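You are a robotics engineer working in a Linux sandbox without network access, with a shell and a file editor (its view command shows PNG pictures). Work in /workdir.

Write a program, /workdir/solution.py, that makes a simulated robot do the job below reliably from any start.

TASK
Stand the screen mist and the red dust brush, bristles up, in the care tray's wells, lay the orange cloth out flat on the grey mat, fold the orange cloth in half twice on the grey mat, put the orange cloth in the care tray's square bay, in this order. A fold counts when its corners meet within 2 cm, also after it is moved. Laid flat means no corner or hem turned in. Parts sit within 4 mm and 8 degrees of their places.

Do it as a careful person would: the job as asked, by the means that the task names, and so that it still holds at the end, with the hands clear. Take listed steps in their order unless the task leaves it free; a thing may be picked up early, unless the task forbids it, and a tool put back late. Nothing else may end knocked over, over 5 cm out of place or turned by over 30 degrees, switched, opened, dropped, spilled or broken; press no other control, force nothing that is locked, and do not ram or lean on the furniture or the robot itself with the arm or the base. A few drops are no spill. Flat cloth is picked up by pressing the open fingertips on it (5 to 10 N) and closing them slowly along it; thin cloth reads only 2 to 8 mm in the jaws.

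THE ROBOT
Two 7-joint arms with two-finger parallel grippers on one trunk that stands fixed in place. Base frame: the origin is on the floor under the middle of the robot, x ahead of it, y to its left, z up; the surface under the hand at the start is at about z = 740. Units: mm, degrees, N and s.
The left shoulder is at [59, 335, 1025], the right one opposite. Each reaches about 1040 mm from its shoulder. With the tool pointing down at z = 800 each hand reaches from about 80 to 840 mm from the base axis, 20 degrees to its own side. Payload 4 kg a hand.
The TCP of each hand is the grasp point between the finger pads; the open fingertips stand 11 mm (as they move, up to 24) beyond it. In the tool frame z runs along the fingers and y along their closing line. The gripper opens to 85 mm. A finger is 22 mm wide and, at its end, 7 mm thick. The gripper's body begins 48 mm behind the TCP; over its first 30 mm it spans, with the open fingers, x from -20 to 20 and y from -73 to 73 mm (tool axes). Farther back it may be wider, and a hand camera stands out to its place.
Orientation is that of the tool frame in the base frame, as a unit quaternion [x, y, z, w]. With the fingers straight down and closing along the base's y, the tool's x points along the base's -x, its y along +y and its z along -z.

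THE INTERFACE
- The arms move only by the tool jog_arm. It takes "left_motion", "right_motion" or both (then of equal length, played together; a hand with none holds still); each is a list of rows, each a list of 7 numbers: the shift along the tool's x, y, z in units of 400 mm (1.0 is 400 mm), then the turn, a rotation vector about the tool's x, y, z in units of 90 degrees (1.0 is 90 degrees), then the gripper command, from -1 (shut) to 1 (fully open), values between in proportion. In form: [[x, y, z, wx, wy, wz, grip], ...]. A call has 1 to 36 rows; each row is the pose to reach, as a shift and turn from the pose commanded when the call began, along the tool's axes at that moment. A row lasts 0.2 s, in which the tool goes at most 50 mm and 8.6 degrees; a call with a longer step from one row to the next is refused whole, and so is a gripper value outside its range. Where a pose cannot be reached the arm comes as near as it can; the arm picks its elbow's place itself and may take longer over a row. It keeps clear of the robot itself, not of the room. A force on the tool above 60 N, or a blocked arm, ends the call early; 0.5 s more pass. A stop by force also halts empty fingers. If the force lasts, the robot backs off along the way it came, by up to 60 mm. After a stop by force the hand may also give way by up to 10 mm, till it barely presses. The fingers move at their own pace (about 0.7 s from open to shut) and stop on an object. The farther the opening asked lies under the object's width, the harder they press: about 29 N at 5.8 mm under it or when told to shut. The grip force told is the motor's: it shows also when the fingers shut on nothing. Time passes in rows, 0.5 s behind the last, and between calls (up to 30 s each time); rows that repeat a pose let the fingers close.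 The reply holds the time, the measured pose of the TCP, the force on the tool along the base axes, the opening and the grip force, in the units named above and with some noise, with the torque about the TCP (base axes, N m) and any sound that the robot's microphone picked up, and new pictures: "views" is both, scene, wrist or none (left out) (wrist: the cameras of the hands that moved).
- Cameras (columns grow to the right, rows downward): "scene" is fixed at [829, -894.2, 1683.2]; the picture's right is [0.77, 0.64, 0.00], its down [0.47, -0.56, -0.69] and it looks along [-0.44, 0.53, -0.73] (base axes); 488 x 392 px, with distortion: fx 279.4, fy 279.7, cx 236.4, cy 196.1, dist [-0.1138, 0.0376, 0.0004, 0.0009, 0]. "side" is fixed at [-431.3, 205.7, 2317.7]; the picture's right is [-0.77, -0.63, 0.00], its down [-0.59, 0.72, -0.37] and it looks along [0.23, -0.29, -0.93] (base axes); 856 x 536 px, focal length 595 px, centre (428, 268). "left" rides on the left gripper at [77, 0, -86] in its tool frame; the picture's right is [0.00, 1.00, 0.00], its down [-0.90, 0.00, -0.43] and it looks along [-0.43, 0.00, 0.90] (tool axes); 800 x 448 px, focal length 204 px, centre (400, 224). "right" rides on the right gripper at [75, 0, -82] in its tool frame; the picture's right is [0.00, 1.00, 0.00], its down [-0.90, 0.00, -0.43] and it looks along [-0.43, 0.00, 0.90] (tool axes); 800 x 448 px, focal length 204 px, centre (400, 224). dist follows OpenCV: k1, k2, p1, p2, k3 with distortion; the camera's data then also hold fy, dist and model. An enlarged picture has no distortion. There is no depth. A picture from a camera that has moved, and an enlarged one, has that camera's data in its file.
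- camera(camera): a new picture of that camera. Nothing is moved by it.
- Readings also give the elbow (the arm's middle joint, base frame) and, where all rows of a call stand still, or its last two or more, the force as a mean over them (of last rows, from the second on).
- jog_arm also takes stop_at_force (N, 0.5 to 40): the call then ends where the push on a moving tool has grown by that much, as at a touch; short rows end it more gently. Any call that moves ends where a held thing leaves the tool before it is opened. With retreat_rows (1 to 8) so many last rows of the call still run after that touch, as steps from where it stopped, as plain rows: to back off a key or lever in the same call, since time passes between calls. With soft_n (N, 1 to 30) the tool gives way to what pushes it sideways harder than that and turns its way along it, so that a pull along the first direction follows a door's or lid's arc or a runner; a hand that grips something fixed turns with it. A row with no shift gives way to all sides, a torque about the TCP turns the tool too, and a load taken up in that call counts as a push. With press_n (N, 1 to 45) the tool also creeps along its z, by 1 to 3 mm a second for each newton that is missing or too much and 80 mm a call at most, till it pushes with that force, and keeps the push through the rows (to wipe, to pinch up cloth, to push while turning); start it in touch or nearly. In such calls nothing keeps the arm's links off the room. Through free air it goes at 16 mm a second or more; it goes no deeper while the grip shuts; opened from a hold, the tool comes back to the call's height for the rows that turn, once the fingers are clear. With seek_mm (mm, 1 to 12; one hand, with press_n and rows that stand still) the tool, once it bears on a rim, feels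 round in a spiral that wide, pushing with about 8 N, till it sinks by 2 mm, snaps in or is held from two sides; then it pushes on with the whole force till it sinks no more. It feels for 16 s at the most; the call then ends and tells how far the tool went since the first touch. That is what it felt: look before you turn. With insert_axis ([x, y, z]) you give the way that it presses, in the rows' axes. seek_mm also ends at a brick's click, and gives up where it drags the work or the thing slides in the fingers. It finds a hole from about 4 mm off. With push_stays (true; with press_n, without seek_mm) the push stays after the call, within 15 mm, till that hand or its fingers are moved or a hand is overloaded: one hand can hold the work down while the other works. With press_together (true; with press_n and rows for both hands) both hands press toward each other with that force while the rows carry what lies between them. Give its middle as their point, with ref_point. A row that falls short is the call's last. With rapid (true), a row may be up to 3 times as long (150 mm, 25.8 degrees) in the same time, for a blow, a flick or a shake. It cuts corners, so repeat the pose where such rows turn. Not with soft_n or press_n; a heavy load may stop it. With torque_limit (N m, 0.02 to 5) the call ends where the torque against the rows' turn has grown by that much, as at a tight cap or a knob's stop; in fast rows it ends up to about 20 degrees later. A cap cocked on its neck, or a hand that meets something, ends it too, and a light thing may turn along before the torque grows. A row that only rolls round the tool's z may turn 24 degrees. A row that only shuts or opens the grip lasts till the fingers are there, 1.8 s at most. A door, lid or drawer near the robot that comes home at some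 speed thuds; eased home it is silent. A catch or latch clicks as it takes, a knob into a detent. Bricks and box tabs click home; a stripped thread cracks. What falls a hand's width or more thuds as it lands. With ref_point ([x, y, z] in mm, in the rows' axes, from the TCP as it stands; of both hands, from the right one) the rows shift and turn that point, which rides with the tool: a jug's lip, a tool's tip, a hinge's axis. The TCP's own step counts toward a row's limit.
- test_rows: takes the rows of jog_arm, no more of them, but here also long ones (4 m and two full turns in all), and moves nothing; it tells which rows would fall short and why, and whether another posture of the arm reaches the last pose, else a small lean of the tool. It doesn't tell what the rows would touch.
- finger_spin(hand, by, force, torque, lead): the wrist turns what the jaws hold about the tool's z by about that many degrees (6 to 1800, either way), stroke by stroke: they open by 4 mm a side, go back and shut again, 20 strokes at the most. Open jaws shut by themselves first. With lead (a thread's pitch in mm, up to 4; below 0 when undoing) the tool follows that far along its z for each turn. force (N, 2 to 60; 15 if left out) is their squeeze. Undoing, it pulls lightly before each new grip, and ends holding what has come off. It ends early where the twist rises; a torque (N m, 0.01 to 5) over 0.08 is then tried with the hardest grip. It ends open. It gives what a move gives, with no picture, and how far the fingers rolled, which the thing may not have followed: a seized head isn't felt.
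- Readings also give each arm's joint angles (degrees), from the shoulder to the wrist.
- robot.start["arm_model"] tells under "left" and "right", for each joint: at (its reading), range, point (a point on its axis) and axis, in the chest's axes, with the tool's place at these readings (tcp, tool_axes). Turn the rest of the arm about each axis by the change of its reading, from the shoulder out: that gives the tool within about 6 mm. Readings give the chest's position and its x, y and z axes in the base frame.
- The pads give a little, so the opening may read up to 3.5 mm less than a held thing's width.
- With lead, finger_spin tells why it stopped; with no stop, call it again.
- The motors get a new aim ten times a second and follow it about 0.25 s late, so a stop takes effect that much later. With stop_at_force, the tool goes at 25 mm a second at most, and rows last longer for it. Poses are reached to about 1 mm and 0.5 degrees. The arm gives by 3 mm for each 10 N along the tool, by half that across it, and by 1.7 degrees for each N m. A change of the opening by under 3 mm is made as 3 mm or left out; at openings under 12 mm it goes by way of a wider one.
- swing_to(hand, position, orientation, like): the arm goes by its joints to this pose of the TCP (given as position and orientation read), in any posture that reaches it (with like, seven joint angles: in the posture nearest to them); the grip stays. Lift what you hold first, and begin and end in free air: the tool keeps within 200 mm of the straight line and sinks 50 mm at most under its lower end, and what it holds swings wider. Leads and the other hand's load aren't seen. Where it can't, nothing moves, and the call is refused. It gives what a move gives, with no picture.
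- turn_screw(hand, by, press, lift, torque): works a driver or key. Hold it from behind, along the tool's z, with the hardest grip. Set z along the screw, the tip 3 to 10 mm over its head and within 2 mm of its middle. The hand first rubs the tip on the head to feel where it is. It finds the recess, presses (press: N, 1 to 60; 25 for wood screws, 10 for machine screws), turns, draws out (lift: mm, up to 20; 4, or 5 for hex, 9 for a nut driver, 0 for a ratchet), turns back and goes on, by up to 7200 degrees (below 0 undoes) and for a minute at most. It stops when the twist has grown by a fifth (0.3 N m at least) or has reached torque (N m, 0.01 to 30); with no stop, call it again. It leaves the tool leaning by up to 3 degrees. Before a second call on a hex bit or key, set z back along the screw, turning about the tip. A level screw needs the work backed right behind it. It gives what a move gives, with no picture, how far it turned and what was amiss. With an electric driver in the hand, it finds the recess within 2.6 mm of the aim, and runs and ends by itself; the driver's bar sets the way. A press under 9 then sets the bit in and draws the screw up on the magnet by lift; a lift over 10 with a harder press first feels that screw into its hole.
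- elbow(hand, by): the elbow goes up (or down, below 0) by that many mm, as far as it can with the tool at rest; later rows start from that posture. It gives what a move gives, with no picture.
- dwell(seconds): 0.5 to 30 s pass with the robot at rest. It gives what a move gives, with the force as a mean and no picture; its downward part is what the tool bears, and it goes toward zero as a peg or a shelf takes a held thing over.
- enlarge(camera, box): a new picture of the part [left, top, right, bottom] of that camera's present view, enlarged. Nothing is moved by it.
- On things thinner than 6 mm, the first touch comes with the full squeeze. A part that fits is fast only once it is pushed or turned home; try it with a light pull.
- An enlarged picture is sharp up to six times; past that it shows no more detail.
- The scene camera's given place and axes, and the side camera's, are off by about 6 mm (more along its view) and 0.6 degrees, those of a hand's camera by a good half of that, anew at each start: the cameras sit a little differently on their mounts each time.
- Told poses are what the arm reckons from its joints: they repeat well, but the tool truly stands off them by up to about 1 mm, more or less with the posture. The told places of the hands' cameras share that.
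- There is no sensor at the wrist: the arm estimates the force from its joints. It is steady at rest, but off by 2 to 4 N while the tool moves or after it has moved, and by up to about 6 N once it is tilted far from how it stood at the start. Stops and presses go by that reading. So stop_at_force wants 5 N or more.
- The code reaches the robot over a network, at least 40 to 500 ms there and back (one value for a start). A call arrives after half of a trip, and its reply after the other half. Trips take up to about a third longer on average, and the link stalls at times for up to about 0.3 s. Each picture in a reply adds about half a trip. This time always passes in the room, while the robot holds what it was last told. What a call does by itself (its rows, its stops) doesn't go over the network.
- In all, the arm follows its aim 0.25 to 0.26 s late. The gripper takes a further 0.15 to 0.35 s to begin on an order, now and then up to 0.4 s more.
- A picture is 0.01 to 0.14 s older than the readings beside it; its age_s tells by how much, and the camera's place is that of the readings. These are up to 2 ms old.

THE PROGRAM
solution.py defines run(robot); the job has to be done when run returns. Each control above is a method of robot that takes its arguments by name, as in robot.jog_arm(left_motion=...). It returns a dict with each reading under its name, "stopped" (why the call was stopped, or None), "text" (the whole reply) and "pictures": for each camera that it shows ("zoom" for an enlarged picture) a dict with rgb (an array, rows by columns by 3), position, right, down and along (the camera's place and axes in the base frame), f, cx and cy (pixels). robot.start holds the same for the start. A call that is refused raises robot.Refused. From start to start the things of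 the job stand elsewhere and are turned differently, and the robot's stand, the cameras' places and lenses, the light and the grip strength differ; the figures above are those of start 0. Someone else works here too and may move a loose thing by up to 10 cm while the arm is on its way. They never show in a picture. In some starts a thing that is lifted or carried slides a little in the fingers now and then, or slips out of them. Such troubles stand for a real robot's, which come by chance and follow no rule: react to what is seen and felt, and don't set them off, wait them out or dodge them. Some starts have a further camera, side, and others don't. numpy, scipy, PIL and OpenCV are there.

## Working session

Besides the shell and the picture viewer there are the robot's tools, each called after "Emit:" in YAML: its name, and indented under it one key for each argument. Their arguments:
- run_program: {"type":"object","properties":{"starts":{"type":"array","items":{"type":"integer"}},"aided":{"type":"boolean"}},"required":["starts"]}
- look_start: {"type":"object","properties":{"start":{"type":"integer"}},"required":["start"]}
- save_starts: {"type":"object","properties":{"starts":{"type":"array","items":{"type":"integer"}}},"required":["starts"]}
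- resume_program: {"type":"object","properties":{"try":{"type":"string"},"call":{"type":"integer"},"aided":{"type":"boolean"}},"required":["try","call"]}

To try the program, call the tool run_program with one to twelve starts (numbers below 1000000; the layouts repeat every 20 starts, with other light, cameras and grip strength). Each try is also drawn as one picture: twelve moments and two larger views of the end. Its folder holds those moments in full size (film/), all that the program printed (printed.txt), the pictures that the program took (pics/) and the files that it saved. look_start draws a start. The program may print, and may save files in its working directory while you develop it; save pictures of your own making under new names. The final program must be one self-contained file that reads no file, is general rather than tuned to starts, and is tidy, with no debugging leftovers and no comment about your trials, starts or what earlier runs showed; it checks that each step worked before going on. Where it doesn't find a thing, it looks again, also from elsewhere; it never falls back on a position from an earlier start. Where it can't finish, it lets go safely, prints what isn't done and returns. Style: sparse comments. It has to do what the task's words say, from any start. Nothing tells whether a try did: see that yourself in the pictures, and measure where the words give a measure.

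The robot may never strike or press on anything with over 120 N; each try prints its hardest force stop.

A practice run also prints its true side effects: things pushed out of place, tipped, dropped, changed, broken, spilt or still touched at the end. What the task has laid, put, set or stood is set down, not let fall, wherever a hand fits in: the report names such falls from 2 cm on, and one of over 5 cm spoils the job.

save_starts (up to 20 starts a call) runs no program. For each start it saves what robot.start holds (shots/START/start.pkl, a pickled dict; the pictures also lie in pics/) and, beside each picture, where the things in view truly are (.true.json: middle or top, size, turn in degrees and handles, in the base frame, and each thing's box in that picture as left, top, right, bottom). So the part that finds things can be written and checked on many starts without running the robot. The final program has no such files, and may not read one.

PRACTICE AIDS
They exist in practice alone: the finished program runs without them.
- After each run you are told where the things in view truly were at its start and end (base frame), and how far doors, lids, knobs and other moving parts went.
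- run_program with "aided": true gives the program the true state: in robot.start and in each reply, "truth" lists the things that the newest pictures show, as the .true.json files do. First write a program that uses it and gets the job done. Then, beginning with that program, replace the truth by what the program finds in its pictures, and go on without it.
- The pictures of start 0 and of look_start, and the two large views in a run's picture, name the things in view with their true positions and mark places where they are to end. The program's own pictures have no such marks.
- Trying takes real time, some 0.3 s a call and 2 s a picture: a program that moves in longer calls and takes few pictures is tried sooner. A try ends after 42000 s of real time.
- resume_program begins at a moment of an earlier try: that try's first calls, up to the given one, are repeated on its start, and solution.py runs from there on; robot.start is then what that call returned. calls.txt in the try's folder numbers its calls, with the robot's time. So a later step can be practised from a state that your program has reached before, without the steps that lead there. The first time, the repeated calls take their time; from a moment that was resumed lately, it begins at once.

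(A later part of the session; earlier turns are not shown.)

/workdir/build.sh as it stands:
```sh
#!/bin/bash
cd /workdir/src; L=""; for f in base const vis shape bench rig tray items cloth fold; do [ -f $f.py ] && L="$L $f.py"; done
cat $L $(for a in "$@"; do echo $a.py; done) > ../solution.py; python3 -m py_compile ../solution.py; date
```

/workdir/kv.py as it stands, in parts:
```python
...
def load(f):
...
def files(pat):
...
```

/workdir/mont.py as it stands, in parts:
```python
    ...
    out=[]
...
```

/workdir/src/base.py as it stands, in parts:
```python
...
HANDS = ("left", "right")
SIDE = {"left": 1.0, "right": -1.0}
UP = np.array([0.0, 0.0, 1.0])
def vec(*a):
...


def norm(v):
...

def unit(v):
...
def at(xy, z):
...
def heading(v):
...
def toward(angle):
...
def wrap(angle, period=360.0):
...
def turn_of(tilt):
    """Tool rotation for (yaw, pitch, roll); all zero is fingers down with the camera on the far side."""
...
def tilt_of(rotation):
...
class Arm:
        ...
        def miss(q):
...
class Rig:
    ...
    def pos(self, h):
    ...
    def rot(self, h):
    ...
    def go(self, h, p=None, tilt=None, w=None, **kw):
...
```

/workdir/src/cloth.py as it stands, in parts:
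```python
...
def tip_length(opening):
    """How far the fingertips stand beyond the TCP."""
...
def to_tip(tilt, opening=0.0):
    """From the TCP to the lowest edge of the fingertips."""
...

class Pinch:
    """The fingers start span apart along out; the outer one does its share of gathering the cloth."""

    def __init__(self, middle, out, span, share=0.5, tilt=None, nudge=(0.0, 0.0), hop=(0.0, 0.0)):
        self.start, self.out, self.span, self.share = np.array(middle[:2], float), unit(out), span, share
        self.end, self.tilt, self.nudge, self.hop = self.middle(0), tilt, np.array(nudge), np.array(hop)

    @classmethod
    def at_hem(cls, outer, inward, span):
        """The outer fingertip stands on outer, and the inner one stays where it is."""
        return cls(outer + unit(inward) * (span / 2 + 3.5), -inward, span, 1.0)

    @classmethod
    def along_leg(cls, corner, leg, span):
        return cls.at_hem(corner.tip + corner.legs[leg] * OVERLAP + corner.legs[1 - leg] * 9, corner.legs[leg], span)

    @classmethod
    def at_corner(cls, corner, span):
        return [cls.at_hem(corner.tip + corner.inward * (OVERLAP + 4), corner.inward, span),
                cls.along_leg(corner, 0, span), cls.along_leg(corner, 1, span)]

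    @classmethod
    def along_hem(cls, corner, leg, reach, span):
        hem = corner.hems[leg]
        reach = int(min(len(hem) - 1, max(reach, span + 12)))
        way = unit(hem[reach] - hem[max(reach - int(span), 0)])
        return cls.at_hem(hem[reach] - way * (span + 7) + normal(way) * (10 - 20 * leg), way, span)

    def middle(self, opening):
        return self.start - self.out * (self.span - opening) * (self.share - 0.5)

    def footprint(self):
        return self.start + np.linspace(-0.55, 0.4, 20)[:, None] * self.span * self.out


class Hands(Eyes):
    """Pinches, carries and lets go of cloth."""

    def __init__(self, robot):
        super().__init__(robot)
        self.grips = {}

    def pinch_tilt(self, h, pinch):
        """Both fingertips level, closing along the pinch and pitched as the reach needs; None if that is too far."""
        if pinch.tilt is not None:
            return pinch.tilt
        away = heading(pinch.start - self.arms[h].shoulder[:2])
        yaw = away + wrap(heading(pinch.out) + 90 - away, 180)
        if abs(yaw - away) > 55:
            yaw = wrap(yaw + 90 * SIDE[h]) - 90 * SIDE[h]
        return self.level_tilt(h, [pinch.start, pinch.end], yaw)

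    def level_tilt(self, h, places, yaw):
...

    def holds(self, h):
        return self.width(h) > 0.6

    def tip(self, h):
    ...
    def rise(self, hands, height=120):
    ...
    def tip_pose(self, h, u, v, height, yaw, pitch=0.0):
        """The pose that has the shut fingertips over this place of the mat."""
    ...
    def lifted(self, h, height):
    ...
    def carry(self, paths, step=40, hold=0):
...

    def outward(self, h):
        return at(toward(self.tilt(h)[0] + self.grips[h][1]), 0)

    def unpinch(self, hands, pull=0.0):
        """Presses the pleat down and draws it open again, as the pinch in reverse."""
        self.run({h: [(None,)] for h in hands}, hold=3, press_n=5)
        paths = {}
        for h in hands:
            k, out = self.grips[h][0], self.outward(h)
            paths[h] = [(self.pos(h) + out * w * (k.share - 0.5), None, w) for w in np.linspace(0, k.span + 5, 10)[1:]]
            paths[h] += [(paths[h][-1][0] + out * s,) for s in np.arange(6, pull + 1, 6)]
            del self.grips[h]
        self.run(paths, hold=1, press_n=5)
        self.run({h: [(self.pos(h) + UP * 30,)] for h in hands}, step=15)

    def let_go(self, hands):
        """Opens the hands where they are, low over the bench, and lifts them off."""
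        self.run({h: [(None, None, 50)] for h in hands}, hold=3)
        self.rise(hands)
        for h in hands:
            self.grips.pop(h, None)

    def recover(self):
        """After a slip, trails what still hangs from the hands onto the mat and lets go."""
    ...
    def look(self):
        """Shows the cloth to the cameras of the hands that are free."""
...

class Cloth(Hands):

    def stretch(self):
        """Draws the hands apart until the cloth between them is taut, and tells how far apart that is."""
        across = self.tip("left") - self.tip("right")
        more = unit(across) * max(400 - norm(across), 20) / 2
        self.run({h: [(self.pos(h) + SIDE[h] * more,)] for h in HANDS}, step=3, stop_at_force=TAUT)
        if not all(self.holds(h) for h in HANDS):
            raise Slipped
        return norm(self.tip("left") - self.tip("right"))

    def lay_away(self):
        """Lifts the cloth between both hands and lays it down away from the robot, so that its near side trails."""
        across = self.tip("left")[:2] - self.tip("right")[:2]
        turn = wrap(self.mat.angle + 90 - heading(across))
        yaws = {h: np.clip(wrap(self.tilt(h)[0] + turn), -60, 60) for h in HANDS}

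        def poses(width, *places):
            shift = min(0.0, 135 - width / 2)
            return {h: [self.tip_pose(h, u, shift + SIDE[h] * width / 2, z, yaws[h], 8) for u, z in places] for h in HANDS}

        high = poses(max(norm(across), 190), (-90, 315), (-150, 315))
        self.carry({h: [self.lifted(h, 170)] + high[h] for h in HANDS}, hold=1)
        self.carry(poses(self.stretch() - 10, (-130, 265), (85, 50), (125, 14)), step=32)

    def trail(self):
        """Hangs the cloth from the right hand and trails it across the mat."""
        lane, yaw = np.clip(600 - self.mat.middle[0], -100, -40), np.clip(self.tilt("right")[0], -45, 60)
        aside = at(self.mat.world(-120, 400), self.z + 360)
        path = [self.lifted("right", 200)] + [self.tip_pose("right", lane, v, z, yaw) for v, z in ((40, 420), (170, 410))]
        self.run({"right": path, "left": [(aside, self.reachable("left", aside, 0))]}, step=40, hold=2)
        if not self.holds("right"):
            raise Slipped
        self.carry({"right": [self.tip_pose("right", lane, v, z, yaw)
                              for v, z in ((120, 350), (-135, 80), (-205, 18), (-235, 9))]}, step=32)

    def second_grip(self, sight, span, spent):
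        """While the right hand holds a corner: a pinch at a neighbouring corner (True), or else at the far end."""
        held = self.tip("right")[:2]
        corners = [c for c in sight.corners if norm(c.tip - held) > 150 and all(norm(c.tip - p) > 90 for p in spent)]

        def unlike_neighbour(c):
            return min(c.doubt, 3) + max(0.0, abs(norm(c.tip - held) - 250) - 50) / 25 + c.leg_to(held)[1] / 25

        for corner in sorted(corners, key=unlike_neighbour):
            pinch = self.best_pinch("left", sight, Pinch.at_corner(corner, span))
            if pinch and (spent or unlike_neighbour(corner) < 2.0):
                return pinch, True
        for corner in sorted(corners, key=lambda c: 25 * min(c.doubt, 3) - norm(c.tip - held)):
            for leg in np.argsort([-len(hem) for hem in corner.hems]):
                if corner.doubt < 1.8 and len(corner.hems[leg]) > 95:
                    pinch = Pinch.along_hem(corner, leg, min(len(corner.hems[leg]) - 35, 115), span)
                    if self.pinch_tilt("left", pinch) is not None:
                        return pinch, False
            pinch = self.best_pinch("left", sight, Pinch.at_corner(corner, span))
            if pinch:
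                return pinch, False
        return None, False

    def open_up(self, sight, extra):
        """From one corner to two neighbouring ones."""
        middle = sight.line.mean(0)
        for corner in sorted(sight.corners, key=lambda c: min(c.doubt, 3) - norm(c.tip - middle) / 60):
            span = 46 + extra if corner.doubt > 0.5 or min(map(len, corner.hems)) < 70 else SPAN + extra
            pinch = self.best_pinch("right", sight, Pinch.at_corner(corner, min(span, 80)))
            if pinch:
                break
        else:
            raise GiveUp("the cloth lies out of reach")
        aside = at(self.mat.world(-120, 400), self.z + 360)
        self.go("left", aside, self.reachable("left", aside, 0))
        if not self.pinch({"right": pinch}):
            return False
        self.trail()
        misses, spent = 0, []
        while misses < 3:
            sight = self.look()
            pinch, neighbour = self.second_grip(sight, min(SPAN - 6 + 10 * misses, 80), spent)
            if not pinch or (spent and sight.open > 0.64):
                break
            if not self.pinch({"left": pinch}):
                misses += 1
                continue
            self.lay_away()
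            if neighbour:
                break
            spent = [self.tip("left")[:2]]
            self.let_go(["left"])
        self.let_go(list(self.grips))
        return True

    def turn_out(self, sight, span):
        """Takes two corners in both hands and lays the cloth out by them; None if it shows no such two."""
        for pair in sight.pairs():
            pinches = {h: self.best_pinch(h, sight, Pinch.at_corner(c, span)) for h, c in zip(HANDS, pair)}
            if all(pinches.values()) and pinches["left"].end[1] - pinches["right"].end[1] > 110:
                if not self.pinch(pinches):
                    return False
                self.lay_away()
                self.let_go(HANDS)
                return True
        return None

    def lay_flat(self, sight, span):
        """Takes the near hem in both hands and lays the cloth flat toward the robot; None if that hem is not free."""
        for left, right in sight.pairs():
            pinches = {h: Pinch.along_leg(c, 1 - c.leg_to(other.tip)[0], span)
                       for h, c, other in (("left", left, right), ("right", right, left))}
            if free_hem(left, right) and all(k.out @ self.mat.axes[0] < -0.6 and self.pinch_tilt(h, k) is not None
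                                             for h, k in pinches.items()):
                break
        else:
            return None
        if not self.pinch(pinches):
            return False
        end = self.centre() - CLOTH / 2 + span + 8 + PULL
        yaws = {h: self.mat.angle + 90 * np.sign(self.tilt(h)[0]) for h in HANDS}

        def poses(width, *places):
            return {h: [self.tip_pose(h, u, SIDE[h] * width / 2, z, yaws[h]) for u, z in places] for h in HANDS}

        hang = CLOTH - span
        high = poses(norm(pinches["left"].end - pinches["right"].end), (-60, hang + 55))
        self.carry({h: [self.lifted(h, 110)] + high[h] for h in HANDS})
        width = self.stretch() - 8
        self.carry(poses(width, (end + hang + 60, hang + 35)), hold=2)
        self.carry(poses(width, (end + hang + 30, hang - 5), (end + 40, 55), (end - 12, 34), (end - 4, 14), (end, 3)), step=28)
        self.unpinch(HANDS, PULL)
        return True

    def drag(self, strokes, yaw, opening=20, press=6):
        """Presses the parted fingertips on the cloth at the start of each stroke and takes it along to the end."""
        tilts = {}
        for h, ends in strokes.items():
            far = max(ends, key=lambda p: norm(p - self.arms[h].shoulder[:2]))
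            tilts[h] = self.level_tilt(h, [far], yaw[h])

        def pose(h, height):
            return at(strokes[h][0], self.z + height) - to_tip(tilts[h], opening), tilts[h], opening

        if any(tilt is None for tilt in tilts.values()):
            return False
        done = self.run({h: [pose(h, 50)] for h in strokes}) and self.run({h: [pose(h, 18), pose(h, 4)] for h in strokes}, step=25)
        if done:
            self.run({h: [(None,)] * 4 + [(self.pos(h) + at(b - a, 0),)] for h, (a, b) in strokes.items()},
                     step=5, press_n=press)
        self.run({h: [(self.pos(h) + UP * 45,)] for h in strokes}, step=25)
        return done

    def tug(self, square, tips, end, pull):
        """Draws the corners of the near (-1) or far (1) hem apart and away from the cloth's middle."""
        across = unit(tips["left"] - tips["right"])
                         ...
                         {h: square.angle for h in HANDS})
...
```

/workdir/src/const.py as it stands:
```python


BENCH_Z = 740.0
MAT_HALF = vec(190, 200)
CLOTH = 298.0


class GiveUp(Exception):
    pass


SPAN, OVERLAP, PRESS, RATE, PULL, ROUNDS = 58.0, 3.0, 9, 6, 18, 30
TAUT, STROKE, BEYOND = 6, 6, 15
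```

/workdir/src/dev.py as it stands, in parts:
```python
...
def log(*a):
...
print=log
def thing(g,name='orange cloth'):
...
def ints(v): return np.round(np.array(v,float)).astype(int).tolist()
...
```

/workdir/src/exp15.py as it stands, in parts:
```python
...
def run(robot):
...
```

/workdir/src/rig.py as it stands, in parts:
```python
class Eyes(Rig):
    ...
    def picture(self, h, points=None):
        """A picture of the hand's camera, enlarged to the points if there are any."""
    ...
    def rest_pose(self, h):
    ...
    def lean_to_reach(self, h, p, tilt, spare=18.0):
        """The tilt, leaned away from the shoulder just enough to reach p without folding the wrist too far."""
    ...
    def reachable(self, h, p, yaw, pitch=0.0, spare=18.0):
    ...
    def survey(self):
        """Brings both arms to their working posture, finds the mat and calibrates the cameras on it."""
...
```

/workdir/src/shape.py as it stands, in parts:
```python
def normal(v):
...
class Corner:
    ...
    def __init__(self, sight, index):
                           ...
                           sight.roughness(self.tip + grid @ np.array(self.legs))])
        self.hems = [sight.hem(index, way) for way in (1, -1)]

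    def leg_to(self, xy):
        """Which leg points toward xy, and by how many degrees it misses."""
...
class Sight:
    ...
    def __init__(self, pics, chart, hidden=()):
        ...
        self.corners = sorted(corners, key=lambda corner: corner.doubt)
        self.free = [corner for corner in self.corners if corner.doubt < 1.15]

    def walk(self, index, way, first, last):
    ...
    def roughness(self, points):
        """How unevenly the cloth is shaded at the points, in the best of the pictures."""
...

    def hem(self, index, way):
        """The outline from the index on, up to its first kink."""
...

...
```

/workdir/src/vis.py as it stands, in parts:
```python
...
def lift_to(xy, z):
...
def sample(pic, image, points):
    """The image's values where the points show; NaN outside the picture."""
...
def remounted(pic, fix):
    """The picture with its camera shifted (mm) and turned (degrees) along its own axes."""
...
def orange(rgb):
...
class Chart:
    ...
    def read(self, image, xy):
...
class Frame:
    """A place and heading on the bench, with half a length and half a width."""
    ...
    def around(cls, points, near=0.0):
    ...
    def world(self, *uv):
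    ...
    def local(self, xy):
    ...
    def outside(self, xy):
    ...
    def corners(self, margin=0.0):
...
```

View /workdir/tmp/a.png

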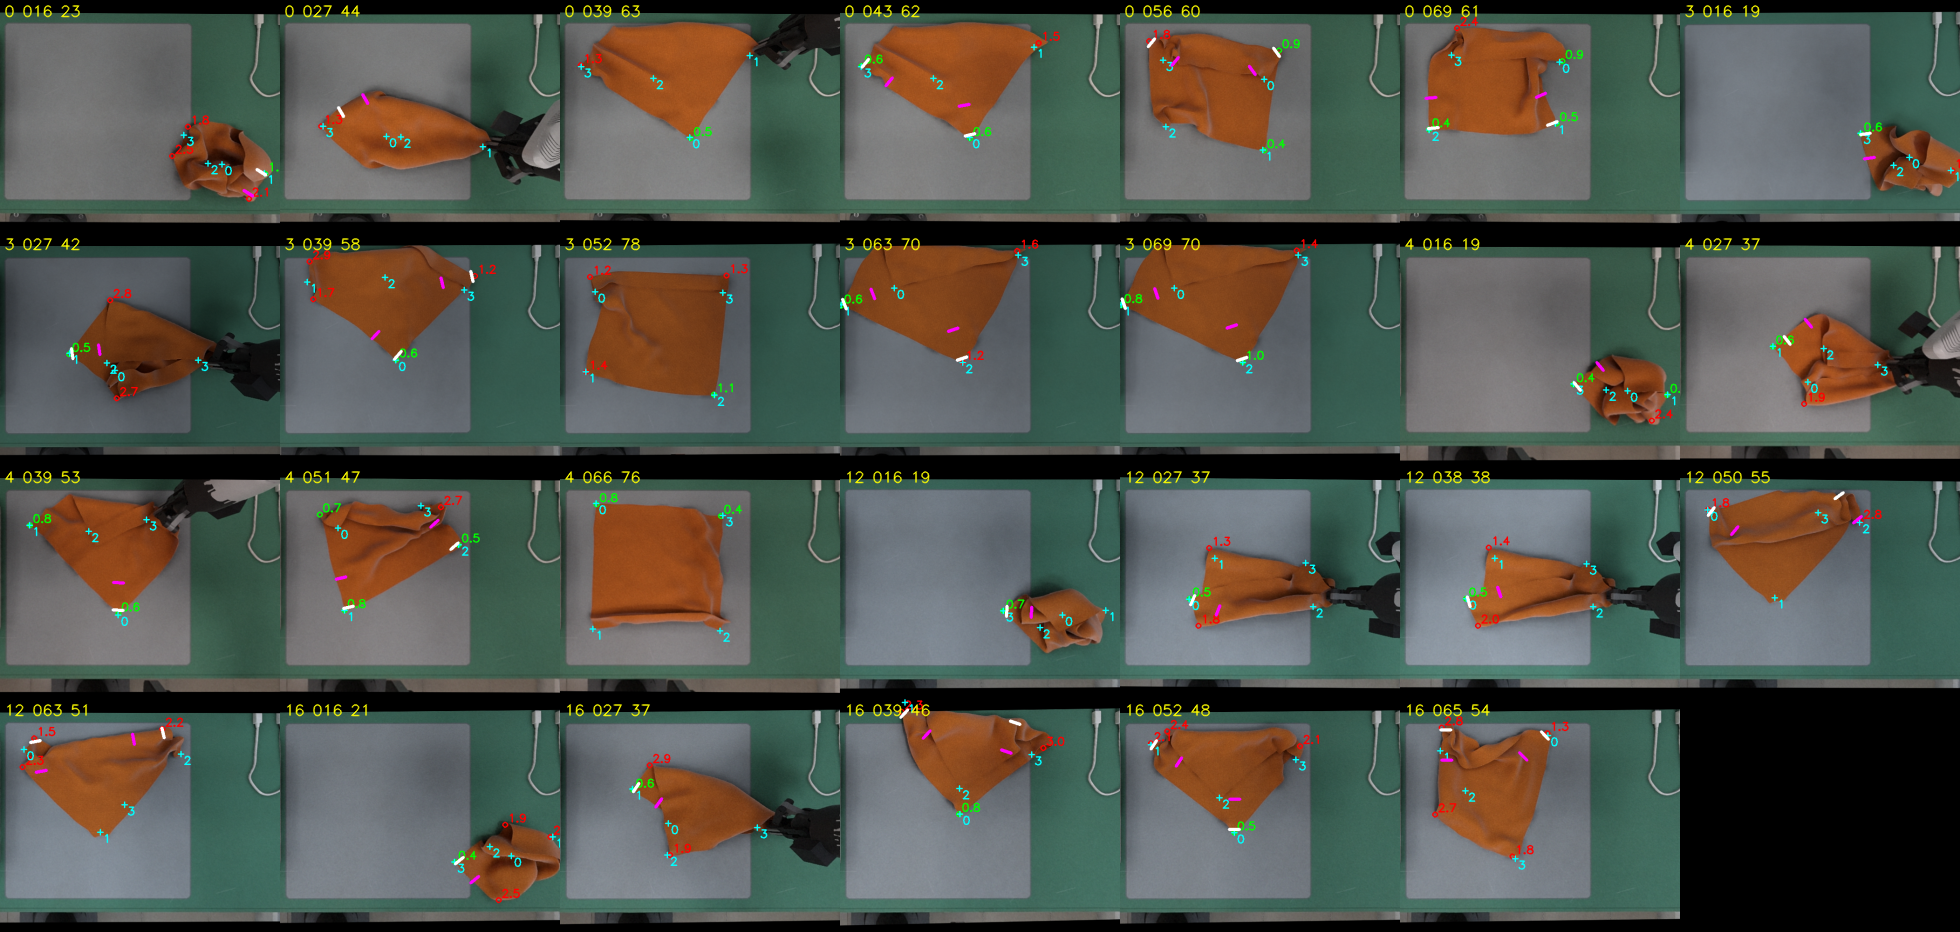

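```bash
cd /workdir; cp src/cloth.py tmp/cloth_v1.py; cp src/fold.py tmp/fold_v1.py; cp src/shape.py tmp/shape_v1.py
python3 - <<'E'
s=open('src/shape.py').read()
a=s.index("    def hem(self"); 
s=s[:a]+'''    def covers(self, points):
        return self.chart.read(self.mask, points) > 0.5

    def pairs(self, spent):
        """Corners that may be neighbours, the likeliest first; of each two, the one on the robot's left first."""
        found = []
        for a in self.corners:
            for b in self.corners:
                gap = norm(a.tip - b.tip)
                if a.tip[1] - b.tip[1] > 120 and 165 < gap < 345:
                    off = (self.line - a.tip) @ normal(unit(b.tip - a.tip))
                    used = sum(any(norm(c.tip - p) < 90 for p in spent) for c in (a, b))
                    found.append((0.6 * (min(a.doubt, 3) + min(b.doubt, 3)) + abs(gap - 295) / 40
                                  + min(off.max(), -off.min()) / 30 + (0, 0.7, 2.2)[used], a, b))
        return [(a, b) for _, a, b in sorted(found, key=lambda item: item[0])]

    def tip_toward(self, way):
        return self.line[np.argmax(self.line @ way)]

    def box(self, near):
        """The rectangle round the cloth, and how far the cloth falls short of its worst corner."""
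        frame = Frame.around(self.line, near)
        return frame, max(np.linalg.norm(self.line - p, axis=1).min() for p in frame.corners())


def free_hem(a, b):
    """Whether both corners lie free, a side's length apart, and face each other."""
    return (max(a.doubt, b.doubt) < 1.4 and 235 < norm(a.tip - b.tip) < 320
            and max(a.leg_to(b.tip)[1], b.leg_to(a.tip)[1]) < 27 and a.leg_to(b.tip)[0] != b.leg_to(a.tip)[0])
'''
s=s.replace("        self.hems = [sight.hem(index, way) for way in (1, -1)]\n","")
s=s.replace("        self.free = [corner for corner in self.corners if corner.doubt < 1.15]\n","")
open('src/shape.py','w').write(s)

s=open('src/cloth.py').read()
a=s.index("class Pinch:"); b=s.index("class Hands(")
s=s[:a]+'''class Pinch:
    """The fingers start span apart along out; the outer one does its share of gathering the cloth."""

    def __init__(self, middle, out, span, share=0.5, tilt=None):
        self.start, self.out, self.span, self.share = np.array(middle[:2], float), unit(out), span, share
        self.end, self.tilt, self.wedge = self.middle(0), tilt, np.zeros(2)

    @classmethod
    def at_hem(cls, outer, inward, span):
        """The outer fingertip stands on outer, and the inner one stays where it is."""
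        return cls(outer + unit(inward) * (span / 2 + 3.5), -inward, span, 1.0)

    @classmethod
    def at_corner(cls, corner, span):
        return [cls.at_hem(corner.tip + corner.inward * 7, corner.inward, span)] + [
            cls.at_hem(corner.tip + corner.legs[leg] * 3 + corner.legs[1 - leg] * 9, corner.legs[leg], span) for leg in (0, 1)]

    @classmethod
    def at_side(cls, sight, corner, partner, span):
        """Closes along the side that leads off from the line to the partner, so that no cloth overhangs the fingers."""
        inward = unit(partner.tip - corner.tip)
        down = normal(inward) * np.sign(normal(inward) @ (sight.line.mean(0) - corner.tip))
        leg = corner.legs[1 - corner.leg_to(partner.tip)[0]]
        way = toward(heading(down) + np.clip(wrap(heading(leg) - heading(down)), -30, 30))
        steps = np.arange(-25.0, 90)
        for inset in (10, 16, 22, 28, 34):
            line = corner.tip + unit(inward - way * (inward @ way)) * inset + steps[:, None] * way
            covered = np.flatnonzero(sight.covers(line))
            if len(covered) > 36:
                return cls.at_hem(line[covered[0]] + way * 5, way, span)
        return cls.at_corner(corner, span)[0]

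    def middle(self, opening):
        return self.start - self.out * (self.span - opening) * (self.share - 0.5)

    def footprint(self):
        return self.start + np.linspace(-0.55, 0.4, 20)[:, None] * self.span * self.out


'''+s[b:]
a=s.index("    def pinch_tilt("); b=s.index("    def holds(")
s=s[:a]+'''    def level_tilt(self, h, places, yaw, height=50):
        """Both fingertips level, and the hand pitched as far as it needs to reach the places; None if it can't."""
        for pitch in np.arange(0, 41, 2.0):
            if all(self.arms[h].slack(at(p, self.z + height) - to_tip((yaw, pitch)), (yaw, pitch)) > 9 for p in places):
                return vec(yaw, pitch, 0)
        return None

    def aim(self, h, pinch):
        """Gives the pinch a tilt for this hand; tells whether the hand reaches it."""
        away = heading(pinch.start - self.arms[h].shoulder[:2])
        pinch.tilt = self.level_tilt(h, [pinch.start, pinch.end], away + wrap(heading(pinch.out) + 90 - away, 180))
        return pinch.tilt is not None

    def best_pinch(self, h, sight, pinches):
        """The pinch on the smoothest cloth that the hand reaches well, or None."""
        costs = [(sight.roughness(k.footprint()) + k.tilt[1] / 15 + 0.15 * i, i) for i, k in enumerate(pinches) if self.aim(h, k)]
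        return pinches[min(costs)[1]] if costs else None

    def clash(self, pinches):
        """Whether the two hands or their cameras would come too near to each other."""
        left, right = (at(pinches[h].end, 0) + turn_of(pinches[h].tilt).apply([[0, 0, -110], [77, 0, -110], [0, 0, -300]])
                       for h in HANDS)
        return (np.linalg.norm(left[:, None] - right, axis=2) < np.array([[150, 100, 0], [100, 75, 0], [0, 0, 170]])).any()

    def touch_down(self, places, tilts, openings, clear=90):
        """Brings the parted fingertips down to just over the places."""
        def pose(h, height):
            return at(places[h], self.z + height) - to_tip(tilts[h], openings[h]), tilts[h], openings[h]

        def over(h):
            p = pose(h, clear)[0]
            return p, self.lean_to_reach(h, p, tilts[h], spare=5), openings[h]

        if (self.run({h: [over(h), pose(h, 50)] for h in places})
                and self.run({h: [pose(h, 18), pose(h, 4)] for h in places}, step=25)):
            return True
        self.rise(places)
        return False

    def pinch(self, pinches, press=9):
        """Presses the open fingertips on the cloth and closes them along it; tells whether all hands hold it."""
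        if not self.touch_down({h: k.start - k.wedge * 13 for h, k in pinches.items()},
                               {h: k.tilt for h, k in pinches.items()}, {h: k.span for h, k in pinches.items()}):
            return False
        self.run({h: [(None,)] * 4 + [(self.pos(h) + at(k.wedge * 10, 0),)] for h, k in pinches.items()}, step=3, press_n=press)
        if any(k.wedge.any() for k in pinches.values()):
            hops = {h: UP * 5 * norm(k.wedge) for h, k in pinches.items()}
            self.run({h: [(self.pos(h) + hops[h],), (self.pos(h) + hops[h] + at(k.wedge * 3, 0),)]
                      for h, k in pinches.items()}, step=3)
            self.run({h: [(None,)] for h in pinches}, hold=4, press_n=press)
        for _ in range(5):
            wide = {h: min(self.width(h), k.span) for h, k in pinches.items()}
            shares = np.linspace(1, 0, int(max(wide.values()) / 6) + 2)[1:]
            if self.run({h: [(self.pos(h) + at(k.middle(w) - k.middle(wide[h]), 0), None, w) for w in shares * wide[h]]
                         for h, k in pinches.items()}, hold=3, press_n=press):
                break
        for h, k in pinches.items():
            self.grips[h] = k
        self.run({h: [(self.pos(h) + UP * 20,)] for h in pinches}, step=10, hold=1)
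        if all(self.holds(h) for h in pinches):
            return True
        self.unpinch(pinches)
        return False

'''+s[b:]
a=s.index("    def outward("); b=s.index("    def let_go(")
s=s[:a]+'''    def unpinch(self, hands, pull=0.0):
        """Presses the pleat down and draws it open again, as the pinch in reverse."""
        self.run({h: [(self.pos(h) - UP * (self.tip(h)[2] - self.z - 3),)] for h in hands}, step=10)
        self.run({h: [(None,)] for h in hands}, hold=3, press_n=5)
        paths = {}
        for h in hands:
            k = self.grips.pop(h)
            out = at(toward(heading(k.out) + self.tilt(h)[0] - k.tilt[0]), 0)
            paths[h] = [(self.pos(h) + out * w * (k.share - 0.5), None, w) for w in np.linspace(0, k.span + 5, 10)[1:]]
            paths[h] += [(paths[h][-1][0] + out * s,) for s in np.arange(6, pull + 1, 6)]
        self.run(paths, hold=1, press_n=5)
        self.run({h: [(self.pos(h) + UP * 30,)] for h in hands}, step=15)

'''+s[b:]
a=s.index("class Cloth(Hands)")
s=s[:a]+'''class Cloth(Hands):
    """Lays the cloth out flat."""

    def stretch(self):
        """Draws the hands apart until the cloth between them is taut, and tells how far apart that is."""
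        across = self.tip("left") - self.tip("right")
        more = unit(across) * max(390 - norm(across), 20) / 2
        self.run({h: [(self.pos(h) + SIDE[h] * more,)] for h in HANDS}, step=2, stop_at_force=5)
        if not all(self.holds(h) for h in HANDS):
            raise Slipped
        return norm(self.tip("left") - self.tip("right"))

    def lay_away(self):
        """Lifts the cloth between both hands and lays it down away from the robot; tells where they let go."""
        across = self.tip("left")[:2] - self.tip("right")[:2]
        turn = wrap(self.mat.angle + 90 - heading(across))
        yaws = {h: np.clip(self.tilt(h)[0] + turn, -100, 100) for h in HANDS}
        end = np.clip(780 - self.mat.middle[0], 85, 115)

        def poses(width, *places):
            shift = min(0.0, 150 - width / 2)
            return {h: [self.tip_pose(h, u, shift + SIDE[h] * width / 2, z, yaws[h]) for u, z in places] for h in HANDS}

        high = poses(max(norm(across), 190), (-90, 315), (-150, 315))
        self.carry({h: [self.lifted(h, 170)] + high[h] for h in HANDS}, hold=1)
        self.carry(poses(self.stretch() - 8, (end - 265, 265), (end - 50, 50), (end, 14)), step=32)
        places = [self.tip(h)[:2] for h in HANDS]
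        self.let_go(HANDS)
        return places

    def trail(self):
        """Hangs the cloth from the right hand and trails it across the mat."""
        lane, yaw = np.clip(600 - self.mat.middle[0], -100, -40), np.clip(self.tilt("right")[0], -45, 60)
        aside = at(self.mat.world(-120, 400), self.z + 360)
        path = [self.lifted("right", 200)] + [self.tip_pose("right", lane, v, z, yaw) for v, z in ((40, 420), (150, 410))]
        self.run({"right": path, "left": [(aside, self.reachable("left", aside, 0))]}, step=40, hold=2)
        if not self.holds("right"):
            raise Slipped
        self.carry({"right": [self.tip_pose("right", lane, v, z, yaw)
                              for v, z in ((110, 350), (-135, 80), (-205, 18), (-235, 9))]}, step=32)

    def pinch_end(self, h, sight, anchor, weight, misses):
        """Pinches a corner that looks free and lies far from the anchor."""
        ranked = sorted(sight.corners, key=lambda c: min(c.doubt, 3) - norm(c.tip - anchor) * weight)
        for corner in ranked[misses // 3 % 2:]:
            pinch = self.best_pinch(h, sight, Pinch.at_corner(corner, SPANS[misses % 3]))
            if pinch and (h == "right" or norm(pinch.end - anchor) > 130):
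                return self.pinch({h: pinch})
        return False

    def open_up(self, sight, misses):
        """From a heap to a cloth that has hung from both hands; tells where they let go."""
        aside = at(self.mat.world(-120, 400), self.z + 360)
        self.go("left", aside, self.reachable("left", aside, 0))
        if not self.pinch_end("right", sight, sight.line.mean(0), 1 / 60, misses):
            return None
        self.trail()
        for attempt in range(4):
            if self.pinch_end("left", self.look(), self.tip("right")[:2], 1 / 35, attempt):
                return self.lay_away()
        self.let_go(["right"])
        return []

    def lay_flat(self, span):
        """Lifts the cloth by its near corners and lays it flat toward the robot."""
        hang = CLOTH - span - 8
        end = self.centre() - CLOTH / 2 + span + 30
        yaws = {h: self.mat.angle + 90 * np.sign(self.tilt(h)[0]) for h in HANDS}

        def poses(width, *places):
            return {h: [self.tip_pose(h, u, SIDE[h] * width / 2, z, yaws[h]) for u, z in places] for h in HANDS}

        high = poses(norm(self.tip("left") - self.tip("right")), (-60, hang + 55))
        self.carry({h: [self.lifted(h, 110)] + high[h] for h in HANDS})
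        width = self.stretch() - 8
        self.carry(poses(width, (end + hang + 70, hang + 35)), hold=2)
        self.carry(poses(width, (end + hang + 45, hang - 5), (end + 40, 55), (end - 12, 34), (end - 4, 14), (end, 3)), step=28)
        self.unpinch(HANDS, 12)

    def turn_out(self, sight, spent, misses):
        """Lays the cloth out by two of its corners; tells where it was left untidy, None after a miss."""
        span = SPANS[misses % 3]
        for left, right in sight.pairs(spent)[misses // 3 % 2:]:
            pinches = {"left": Pinch.at_side(sight, left, right, span), "right": Pinch.at_side(sight, right, left, span)}
            if all(self.aim(h, k) for h, k in pinches.items()) and not self.clash(pinches):
                if not self.pinch(pinches):
                    return None
                if free_hem(left, right) and all(k.out @ self.mat.axes[0] < -0.5 for k in pinches.values()):
                    self.lay_flat(span)
                    return []
                return self.lay_away()
        return self.open_up(sight, misses)

    def tug(self, sight, end, pull):
        """Draws the corners of the near (-1) or far (1) hem apart and away from the cloth's middle."""
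        square = sight.box(self.mat.angle)[0]
        out = square.axes[0] * end
        tips = {h: sight.tip_toward(out + square.axes[1] * SIDE[h]) for h in HANDS}
        across, slack = unit(tips["left"] - tips["right"]), np.clip(CLOTH - norm(tips["left"] - tips["right"]), 0, 50)
        starts = {h: tips[h] - out * 11 - across * SIDE[h] * 20 for h in HANDS}
        moves = {h: out * pull + across * SIDE[h] * (slack / 2 + 1) for h in HANDS}
        tilts = {h: self.level_tilt(h, [starts[h], starts[h] + moves[h]], square.angle) for h in HANDS}
        if all(tilt is not None for tilt in tilts.values()) and self.touch_down(starts, tilts, dict.fromkeys(HANDS, 20), 60):
            self.run({h: [(None,)] * 4 + [(self.pos(h) + at(moves[h], 0),)] for h in HANDS}, step=5, press_n=6)
            self.run({h: [(self.pos(h) + UP * 45,)] for h in HANDS}, step=25)

    def smooth(self, sight):
        """Draws the rucks out by the near corners, then by the far ones, and so brings the cloth to its place."""
        for end, beyond in ((-1, 12), (1, 0)):
            square = sight.box(self.mat.angle)[0]
            hem = end * self.mat.local(square.middle)[0] + square.half[0]
            self.tug(sight, end, np.clip(end * self.centre() + CLOTH / 2 + beyond - hem, CLOTH - 2 * square.half[0] + 8, 70))
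            sight = self.look()
        return sight

    def centre(self):
        """Where along the mat the cloth's middle is to lie: nearer to the robot on a far mat."""
        return float(np.clip(650 - self.mat.middle[0], -24, 0))

    def flat(self, sight):
        """Whether the cloth lies on the mat at its full size, with no corner or hem turned in."""
        square, gap = sight.box(self.mat.angle)
        return (square.half.min() > CLOTH / 2 - 4.5 and gap < 10 and sight.area > 3.84 * square.half.prod()
                and self.mat.outside(sight.line).max() < 0 and abs(square.angle - self.mat.angle) < 15)

    def spread(self):
        """Works on the cloth until it lies flat, and tells the square that it covers."""
        misses, spent = 0, []
        for _ in range(ROUNDS):
            sight = self.look()
            for _ in range(2):
                square, gap = sight.box(self.mat.angle)
                if (self.flat(sight) or spent or sight.open < 0.76 or gap > 28 or square.half.min() < 120
                        or abs(square.angle - self.mat.angle) > 15):
                    break
                before, sight = sight, self.smooth(sight)
                if sight.open < before.open + 0.015:
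                    break
            if self.flat(sight):
                return sight.box(self.mat.angle)[0]
            try:
                done = self.turn_out(sight, spent, misses) if sight.open > 0.4 else self.open_up(sight, misses)
            except Slipped:
                self.recover()
                done = []
            misses, spent = (misses + 1, spent) if done is None else (0, done)
        raise GiveUp("the cloth does not lie flat")
'''
open('src/cloth.py','w').write(s)
s=open('src/const.py').read()
s=s[:s.index("\n\nSPAN,")].replace("CLOTH = 298.0","CLOTH = 298.0\nSPANS = (51.0, 66.0, 80.0)\nROUNDS = 40")
open('src/const.py','w').write(s)
E
cat > src/fold.py <<'E'


def rolled(tilt, way, angle):
    """The tilt with the wrist swung toward way, about the fingertips."""
    turned = tilt_of(Rotation.from_rotvec(at(normal(way), 0) * angle, degrees=True) * turn_of(tilt))
    turned[0] = tilt[0] + wrap(turned[0] - tilt[0])
    return turned


class Folder(Cloth):
    """Folds the cloth by lifting it along its middle line, and puts it away."""

    def ridge_pose(self, h, xy, z, tilt, way, roll=0.0, opening=None):
        """The fingertips over xy and clear of z; for more reach the hand rolls about the ridge that it holds."""
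        side = np.sign(way @ (self.arms[h].shoulder[:2] - xy))
        for extra in np.arange(0, 46, 3.0):
            leaned = rolled(tilt, way, roll + side * extra)
            x, y, fingers = turn_of(leaned).as_matrix().T
            p = at(xy, z + 11 * abs(x[2]) + ((opening or 0) / 2 + 7) * abs(y[2])) - fingers * tip_length(opening or 0)
            if self.arms[h].slack(p, leaned) > 12:
                return p, leaned, opening
        p = at(xy, z + 8) - turn_of(tilt).apply([0, 0, tip_length(opening or 0)])
        return p, self.lean_to_reach(h, p, tilt), opening

    def lay_down(self, ends, tilts, way, course, floor, roll=0.0):
        """Trails the cloth along the course (way to go, height, share of the roll), then slips the fingers off it."""
        def pose(h, back, height, share, opening=None):
            return self.ridge_pose(h, ends[h] - way * back, floor + height, tilts[h], way, roll * share, opening)

        self.carry({h: [pose(h, *course[0])] for h in ends}, step=25, hold=1)
        self.carry({h: [pose(h, *point) for point in course[1:] + [(0, 7, 1)]] for h in ends}, step=20)
        wide = 40 if roll else 50
        paths = {h: [pose(h, -w / 2, 7, 1, w) for w in range(10, wide + 1, 10)]
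                 + [pose(h, -wide / 2 - on, 7 + up, 1, wide) for on, up in ((0, 0), (15, 20), (25, 55))] for h in ends}
        if not self.run(paths, step=12):
            self.run({h: [(self.pos(h) + UP * 5, None, wide)] for h in ends}, hold=3)
            self.rise(ends)
        self.grips = {}

    def lay_ridge(self, middle, way, hang, drag, spread):
        """Lifts the ridge that the hands hold, and lays it down along way with its middle at that place."""
        tips = {h: (self.pos(h) + self.rot(h).apply([0, 0, tip_length(0)]))[:2] for h in HANDS}
        ridge = tips["left"] - tips["right"]
        half = normal(way) * np.sign(normal(way) @ ridge) * (norm(ridge) + spread) / 2
        tilts = {h: k.tilt + vec(wrap(heading(half) - heading(ridge)), 0, 0) for h, k in self.grips.items()}
        wider = {h: tips[h] + unit(ridge) * SIDE[h] * spread / 2 for h in HANDS}
        self.carry({h: [self.ridge_pose(h, wider[h], self.z + z, self.grips[h].tilt, way) for z in (21, 23, hang + 5)]
                    for h in HANDS}, step=20)
        course = [(hang + 35 + drag, hang + 28, 0), (hang + 25 + drag, hang + 3, 0), (hang - 20 + 0.7 * drag, hang - 32, 0),
                  (50 + 0.6 * drag, 48, 0), (20, 20, 0)]
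        self.lay_down({h: middle + half * SIDE[h] for h in HANDS}, tilts, way, course, self.z)

    def fold_once(self, square, span):
        """Lifts the cloth by the middles of its far and near hems and lays it down to the left."""
        pinches = {}
        for h in HANDS:
            place = square.world(SIDE[h] * (square.half[0] - 13), 0)
            tilt = self.level_tilt(h, [place], square.angle, 150)
            if tilt is None:
                return False
            pinches[h] = Pinch(place + to_tip(tilt)[:2] - turn_of(tilt).apply([0, 0, tip_length(0)])[:2], square.axes[1], span, tilt=tilt)
        self.run({h: [(at(k.start, self.z + 170), self.lean_to_reach(h, at(k.start, self.z + 170), k.tilt))] for h, k in pinches.items()})
        if not self.pinch(pinches):
            return False
        self.lay_ridge(self.mat.world(self.centre(), 60), self.mat.axes[1], square.half[1] - span / 2, 45, 1)
        return True

    def fold_again(self, strip, span):
        """Lifts the doubled cloth across its middle and lays it down toward the robot."""
        along, across = strip.axes
        pinches = {"left": Pinch(strip.world(0, strip.half[1] - 5), along, span, tilt=vec(strip.angle + 90, -14, 0)),
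                   "right": Pinch(strip.world(0, 9 - strip.half[1]), along, span, tilt=vec(strip.angle - 90, -18, 0))}
        # The leaning fingers slide in over the open edge, so that they bear on both layers.
        pinches["right"].wedge = across
        self.run({h: [(at(k.start + across * SIDE[h] * 70, self.z + 200), k.tilt)] for h, k in pinches.items()})
        if not self.pinch(pinches):
            return False
        middle = self.mat.world(np.clip(520 - self.mat.middle[0], -130, 0), 0)
        self.lay_ridge(middle, -self.mat.axes[0], strip.half[0] - span / 2, 85, 13)
        return True

    def left_behind(self, place, axes):
        """The share of the mat beside the left fingers, where the cloth's edge lay, that cloth still covers."""
        points = place + np.mgrid[14:31:2, -16:-4:2].reshape(2, -1).T @ axes
        pic = self.picture("left")
        return np.nanmean(sample(pic, orange(pic["rgb"]) * 1.0, lift_to(points, self.z + 1)))

    def stow(self, packet, bay, span, lean):
        """Scoops the folded cloth up by its creased side and trails it over the tray's rim into the bay."""
        edge, out = packet.world(10, packet.half[1]), packet.axes[1]
        pinch = Pinch.at_hem(edge + out * 6, -out, span)
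        tilt = self.level_tilt("left", [pinch.start, pinch.end], packet.angle)
        pinch.tilt = rolled(tilt, out, lean)
        self.go("right", *self.rest_pose("right"))
        if not self.pinch({"left": pinch}, press=11):
            return False
        if self.left_behind(edge, packet.axes) > 0.5:
            self.unpinch(["left"])
            return False
        hang = 2 * packet.half[1] + 2 - span
        self.carry({"left": [self.lifted("left", hang + 14)]}, step=20)
        course = [(hang + 58, hang + 8, 0), (70, hang - 13, 0.3), (45, 56, 0.7), (20, 23, 1)]
        self.lay_down({"left": bay.world(10, hang - packet.half[1] + 6)}, {"left": vec(bay.angle, tilt[1], 0)}, bay.axes[1],
                      course, self.z + 4, 30)
        return True
E
cat > tmp/t1.py <<'E'
import sys; sys.path.insert(0,'/workdir')
from lib import *
for r in('041','042'):
    d=load(files(f'{r}_start6/k007*')[0]); pic=remounted(d,d['fix']); P=Frame((591,4),-1,(73,76)); place=P.world(10,76)
    for x0,x1 in((14,31),(25,45)):
        pts=place+np.mgrid[x0:x1:2,-16:-4:2].reshape(2,-1).T@P.axes
        print(r,np.nanmean(sample(pic,orange(pic['rgb'])*1.0,lift_to(pts,741))))
print(rolled(vec(0,0,0),vec(0,1),3), turn_of(rolled(vec(0,0,0),vec(0,1),3)).apply([0,-1,0]))
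E
cat lib.py | head -30; ./build.sh; python3 tmp/t1.py; cat mock.py
```

```text
import os
for _f in ['base','const','vis','shape','bench','rig','tray','items','cloth']:
    _p=f'/workdir/src/{_f}.py'
    if os.path.exists(_p): exec(compile(open(_p).read(),_p,'exec'))
from kv import load,files,truth,label,marked
from mont import mont
import pickle,time,json,glob
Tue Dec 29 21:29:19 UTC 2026
041 0.0
041 0.0
042 0.9977287592277064
042 1.0
"""Kinematic stand-in for smoke tests: flat rendering, no physics."""
import sys,os,pickle,json,glob,runpy,numpy as np,cv2
from scipy.spatial.transform import Rotation as R
class Robot:
    class Refused(Exception): pass
    def __init__(s,k,ns):
        s.start=pickle.load(open(f'/workdir/shots/{k}/start.pkl','rb')); T={}
        for f in glob.glob(f'/workdir/shots/{k}/pics/*.true.json'):
            for t in json.load(open(f))['things']: T[t['name']]=t
        s.T=T; s.start['truth']=list(T.values()); s.ns=ns
        s.p={h:np.array(s.start[h+'_position']) for h in('left','right')}
        s.r={h:R.from_quat(s.start[h+'_orientation']) for h in s.p}; s.w={h:85. for h in s.p}; s.t=0
        s.cam={h:{k:s.r[h].inv().apply(np.array(s.start['pictures'][h][k])-(s.p[h] if k=='position' else 0)) for k in('position','right','down','along')} for h in s.p}
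        s.arm={h:ns['Arm'](s.start,h) for h in s.p}
        c=np.array(T['orange cloth']['centre'][:2]); s.poly=c+np.array([[-80,0],[0,-110],[80,0],[0,110]])
        m=np.array(T['grey mat']['top'][:2]); s.m=m
        mode=os.environ.get('CLOTH',''); s.heap=s.poly; s.npic=0
        if mode=='flat': s.poly=m+np.array([[-1,-1],[1,-1],[1,1],[-1,1]])*148
        if mode=='half': s.poly=m+np.array([[-1,-1],[float(os.environ.get("X",0)),-1],[float(os.environ.get("X",0)),1],[-1,1]])*148
        if mode=='kite': s.poly=m+np.array([[-40,-250],[50,60],[-40,140],[-130,60]])
    def reply(s,pics=None):
        d={'stopped':None,'text':'','time_s':round(s.t,1),'truth':s.start['truth'],'pictures':pics or {}}
        for h in s.p:
            d.update({h+'_position':s.p[h].tolist(),h+'_orientation':s.r[h].as_quat().tolist(),h+'_grip_width':max(s.w[h],float(os.environ.get('W',2))),h+'_grip_force':0,h+'_contact_force':[0,0,0],h+'_joint angles':[0,25,0,90,0,65,0]})
        return d
    def jog_arm(s,**kw):
        for h in s.p:
            rows=kw.get(h+'_motion')
            if rows is None: continue
            rows=np.array(rows); assert len(rows)<=36
            st=np.diff(np.vstack([np.zeros(7),rows]),axis=0); rr=R.from_rotvec(np.vstack([np.zeros(3),rows[:,3:6]])*90,degrees=True)
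            if np.linalg.norm(st[:,:3],axis=1).max()*400>50.01 or np.degrees((rr[:-1].inv()*rr[1:]).magnitude()).max()>8.6: print('refused'); raise s.Refused('step')
            P=s.p[h]+s.r[h].apply(rows[:,:3]*400); Rs=s.r[h]*rr[1:]
            for i in sorted({len(rows)//3,2*len(rows)//3,len(rows)-1}):
                q,miss=s.arm[h].posture(P[i],s.ns['tilt_of'](Rs[i]))
                if miss>2: print('UNREACHABLE',h,P[i].round(),s.ns['tilt_of'](Rs[i]).round(),q.round(),round(miss))
            s.p[h]=P[-1]; s.r[h]=Rs[-1]; s.w[h]=(rows[-1,6]+1)*42.5; n=len(rows)
        s.t+=n*.2+.7
        return s.reply()
    def swing_to(s,hand,position,orientation,like=None):
        s.p[hand]=np.array(position); s.r[hand]=R.from_quat(orientation); s.t+=8; return s.reply()
    def dwell(s,seconds): s.t+=seconds; return s.reply()
    def elbow(s,hand,by): return s.reply()
    def render(s,h,f,cx,cy):
        p={k:s.r[h].apply(v)+(s.p[h] if k=='position' else 0) for k,v in s.cam[h].items()}; p.update(f=f,cx=cx,cy=cy)
        v,u=np.mgrid[:448,:800]+.5; d=p['along']+((u-cx)/f)[...,None]*p['right']+((v-cy)/f)[...,None]*p['down']
        xy=(p['position']+d*(740-p['position'][2])/np.minimum(d[...,2:],-1e-3))[...,:2]; q=xy-s.m
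        im=np.full((448,800,3),(110,100,90),np.uint8)
        im[(q[...,0]>-222)&(q[...,0]<480)&(q[...,1]<455)&(q[...,1]>-1400)]=(50,95,72)
        im[(abs(q[...,0])<190)&(abs(q[...,1])<200)]=(125,125,128)
        ins=np.ones((448,800),bool)
        s.npic+=1; poly=s.heap if s.npic<=int(os.environ.get('NH',9)) else s.poly
        for a,b in zip(poly,np.roll(poly,-1,0)): ins&=(b[0]-a[0])*(xy[...,1]-a[1])-(b[1]-a[1])*(xy[...,0]-a[0])>0
        im[ins]=(170,85,30); p['rgb']=im; return p
    def camera(s,camera): return s.reply({camera:s.render(camera,204.5,400,224)})
    def enlarge(s,camera,box):
        k=min(800/(box[2]-box[0]),448/(box[3]-box[1]))
        return s.reply({'zoom':s.render(camera,204.5*k,400-((box[0]+box[2])/2-400)*k,224-((box[1]+box[3])/2-224)*k)})
os.makedirs('/workdir/tmp/mock',exist_ok=True); os.chdir('/workdir/tmp/mock')
for k in sys.argv[1:]:
    for f in glob.glob('*'): os.remove(f)
    ns=runpy.run_path('/workdir/solution.py'); print('start',k); r=Robot(int(k),ns); ns['run'](r); print('sim time',round(r.t))
    if os.path.exists('log.txt'): os.system("grep -A30 CRASH log.txt")Traceback (most recent call last):
  File "/workdir/tmp/t1.py", line 8, in <module>
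    print(rolled(vec(0,0,0),vec(0,1),3), turn_of(rolled(vec(0,0,0),vec(0,1),3)).apply([0,-1,0]))
          ^^^^^^
NameError: name 'rolled' is not defined
```

```bash
cd /workdir; sed -i "s/'items','cloth'\]/'items','cloth','fold']/" lib.py
cat > src/blog.py <<'E'

def _wrap(cls,name,before=None):
    f=getattr(cls,name)
    def wrapped(self,*a,**k):
        if before: before(self,*a,**k)
        r=f(self,*a,**k); log('>>',name,r if isinstance(r,(bool,type(None))) else round(r,2) if isinstance(r,float) else '')
        return r
    setattr(cls,name,wrapped)
def _pb(self,pinches,**k):
    for h,p in pinches.items(): log('   PINCH',h,'start',ints(p.start),'out',int(heading(p.out)),'span',p.span,'share',p.share,'tilt',ints(p.tilt))
_wrap(Hands,'pinch',_pb)
for n in('lay_flat','open_up','lay_away','trail','smooth','stretch'): _wrap(Cloth,n)
for n in('fold_once','fold_again','stow','left_behind'): _wrap(Folder,n)
_wrap(Hands,'recover')
_look=Hands.look
CAP=[1e9]
def _lk(self):
    if self.now['time_s']>CAP[0]: raise GiveUp('cap')
    s=_look(self); t=thing(self); sq,gap=s.box(self.mat.angle)
    log('OPEN %d/%d'%(100*s.open,100*t['lies_open'] if t else 0),'box',ints(self.mat.local(sq.middle)),int(sq.angle),np.round(sq.half,1).tolist(),'gap %.1f fill %.3f'%(gap,s.area/4/sq.half.prod()))
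    return s
Hands.look=_lk
def corners_now(g):
    t=thing(g); return np.array(t['own_corners']) if t else np.zeros((4,3))
def spread4(g):
    c=corners_now(g); return int(max(norm(a-b) for a in c for b in c))
def pairs2(g):
    c=corners_now(g); return min(([int(norm(c[a]-c[b])),int(norm(c[d]-c[e]))] for a,b,d,e in((0,1,2,3),(0,3,1,2))),key=max)
def top(g,bay):
    p=at(bay.middle-vec(60,0),g.z+260); g.go('left',p,g.reachable('left',p,0),85)
    g.picture('left',lift_to(Frame(bay.middle,0,(120,120)).corners(),g.z))
E
cat > src/exp16.py <<'E'

def run(robot):
    g=Folder(robot); g.survey(); m=g.mat; bay=Frame(m.world(-11,310),m.angle,(95,95))
    CAP[0]=260
    try:
        for a in range(3):
            sq=g.spread(); log('FLAT',ints(corners_now(g)))
            if g.fold_once(sq,(46,76)[a%2]): break
        else: return
        CAP[0]=1e9
        for a in range(2):
            st=g.look().box(m.angle)[0]; log('FOLD1',pairs2(g))
            if st.half[1]>90 or st.half[0]<135: return
            if g.fold_again(st,(46,76)[a%2]): break
        else: return
        for a in range(2):
            pk=g.look().box(m.angle)[0]; log('FOLD2',spread4(g),ints(corners_now(g)))
            if pk.half.max()>95: return
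            if g.stow(pk,bay,(52,66)[a],3): break
        else: return
        top(g,bay); log('STOWED',spread4(g),ints(corners_now(g)-at(bay.middle,744)))
    except GiveUp as e: log('GIVEUP',e)
    except Slipped: log('SLIPPED'); g.recover(); g.look()
E
cat > src/t.py <<'E'

def run(robot):
    import os
    g=Folder(robot); g.survey(); m=g.mat; bay=Frame(m.world(-11,310),m.angle,(95,95))
    s=g.look(); g.open_up(s,0); s=g.look()
    import builtins; P=builtins.print
    P('tug'); g.smooth(s); P('turn'); g.turn_out(s,[],0); P('away'); g.turn_out(s,[c.tip for c in s.corners if c.tip[0]<m.middle[0]],0)
    P('fold1',g.fold_once(Frame(m.world(g.centre(),0),0,(149,149)),46))
    g.look(); P('fold2',g.fold_again(Frame(m.world(g.centre(),3),0,(149,75)),46))
    g.look(); P('stow',g.stow(Frame(m.world(np.clip(520-m.middle[0],-130,0)+55,0),0,(75,75)),bay,52,3)); top(g,bay)
E
./build.sh dev blog t guard; CLOTH=flat NH=11 python3 mock.py 6 14 3 10 2>&1 | tail -70
```

```text
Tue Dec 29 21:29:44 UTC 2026
start 6
tug
turn
away
fold1 True
fold2 True
stow False
sim time 224
start 14
tug
turn
away
fold1 True
fold2 True
stow False
sim time 236
start 3
tug
turn
away
fold1 True
fold2 True
stow False
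sim time 231
start 10
tug
turn
away
fold1 True
fold2 True
stow False
sim time 224
```

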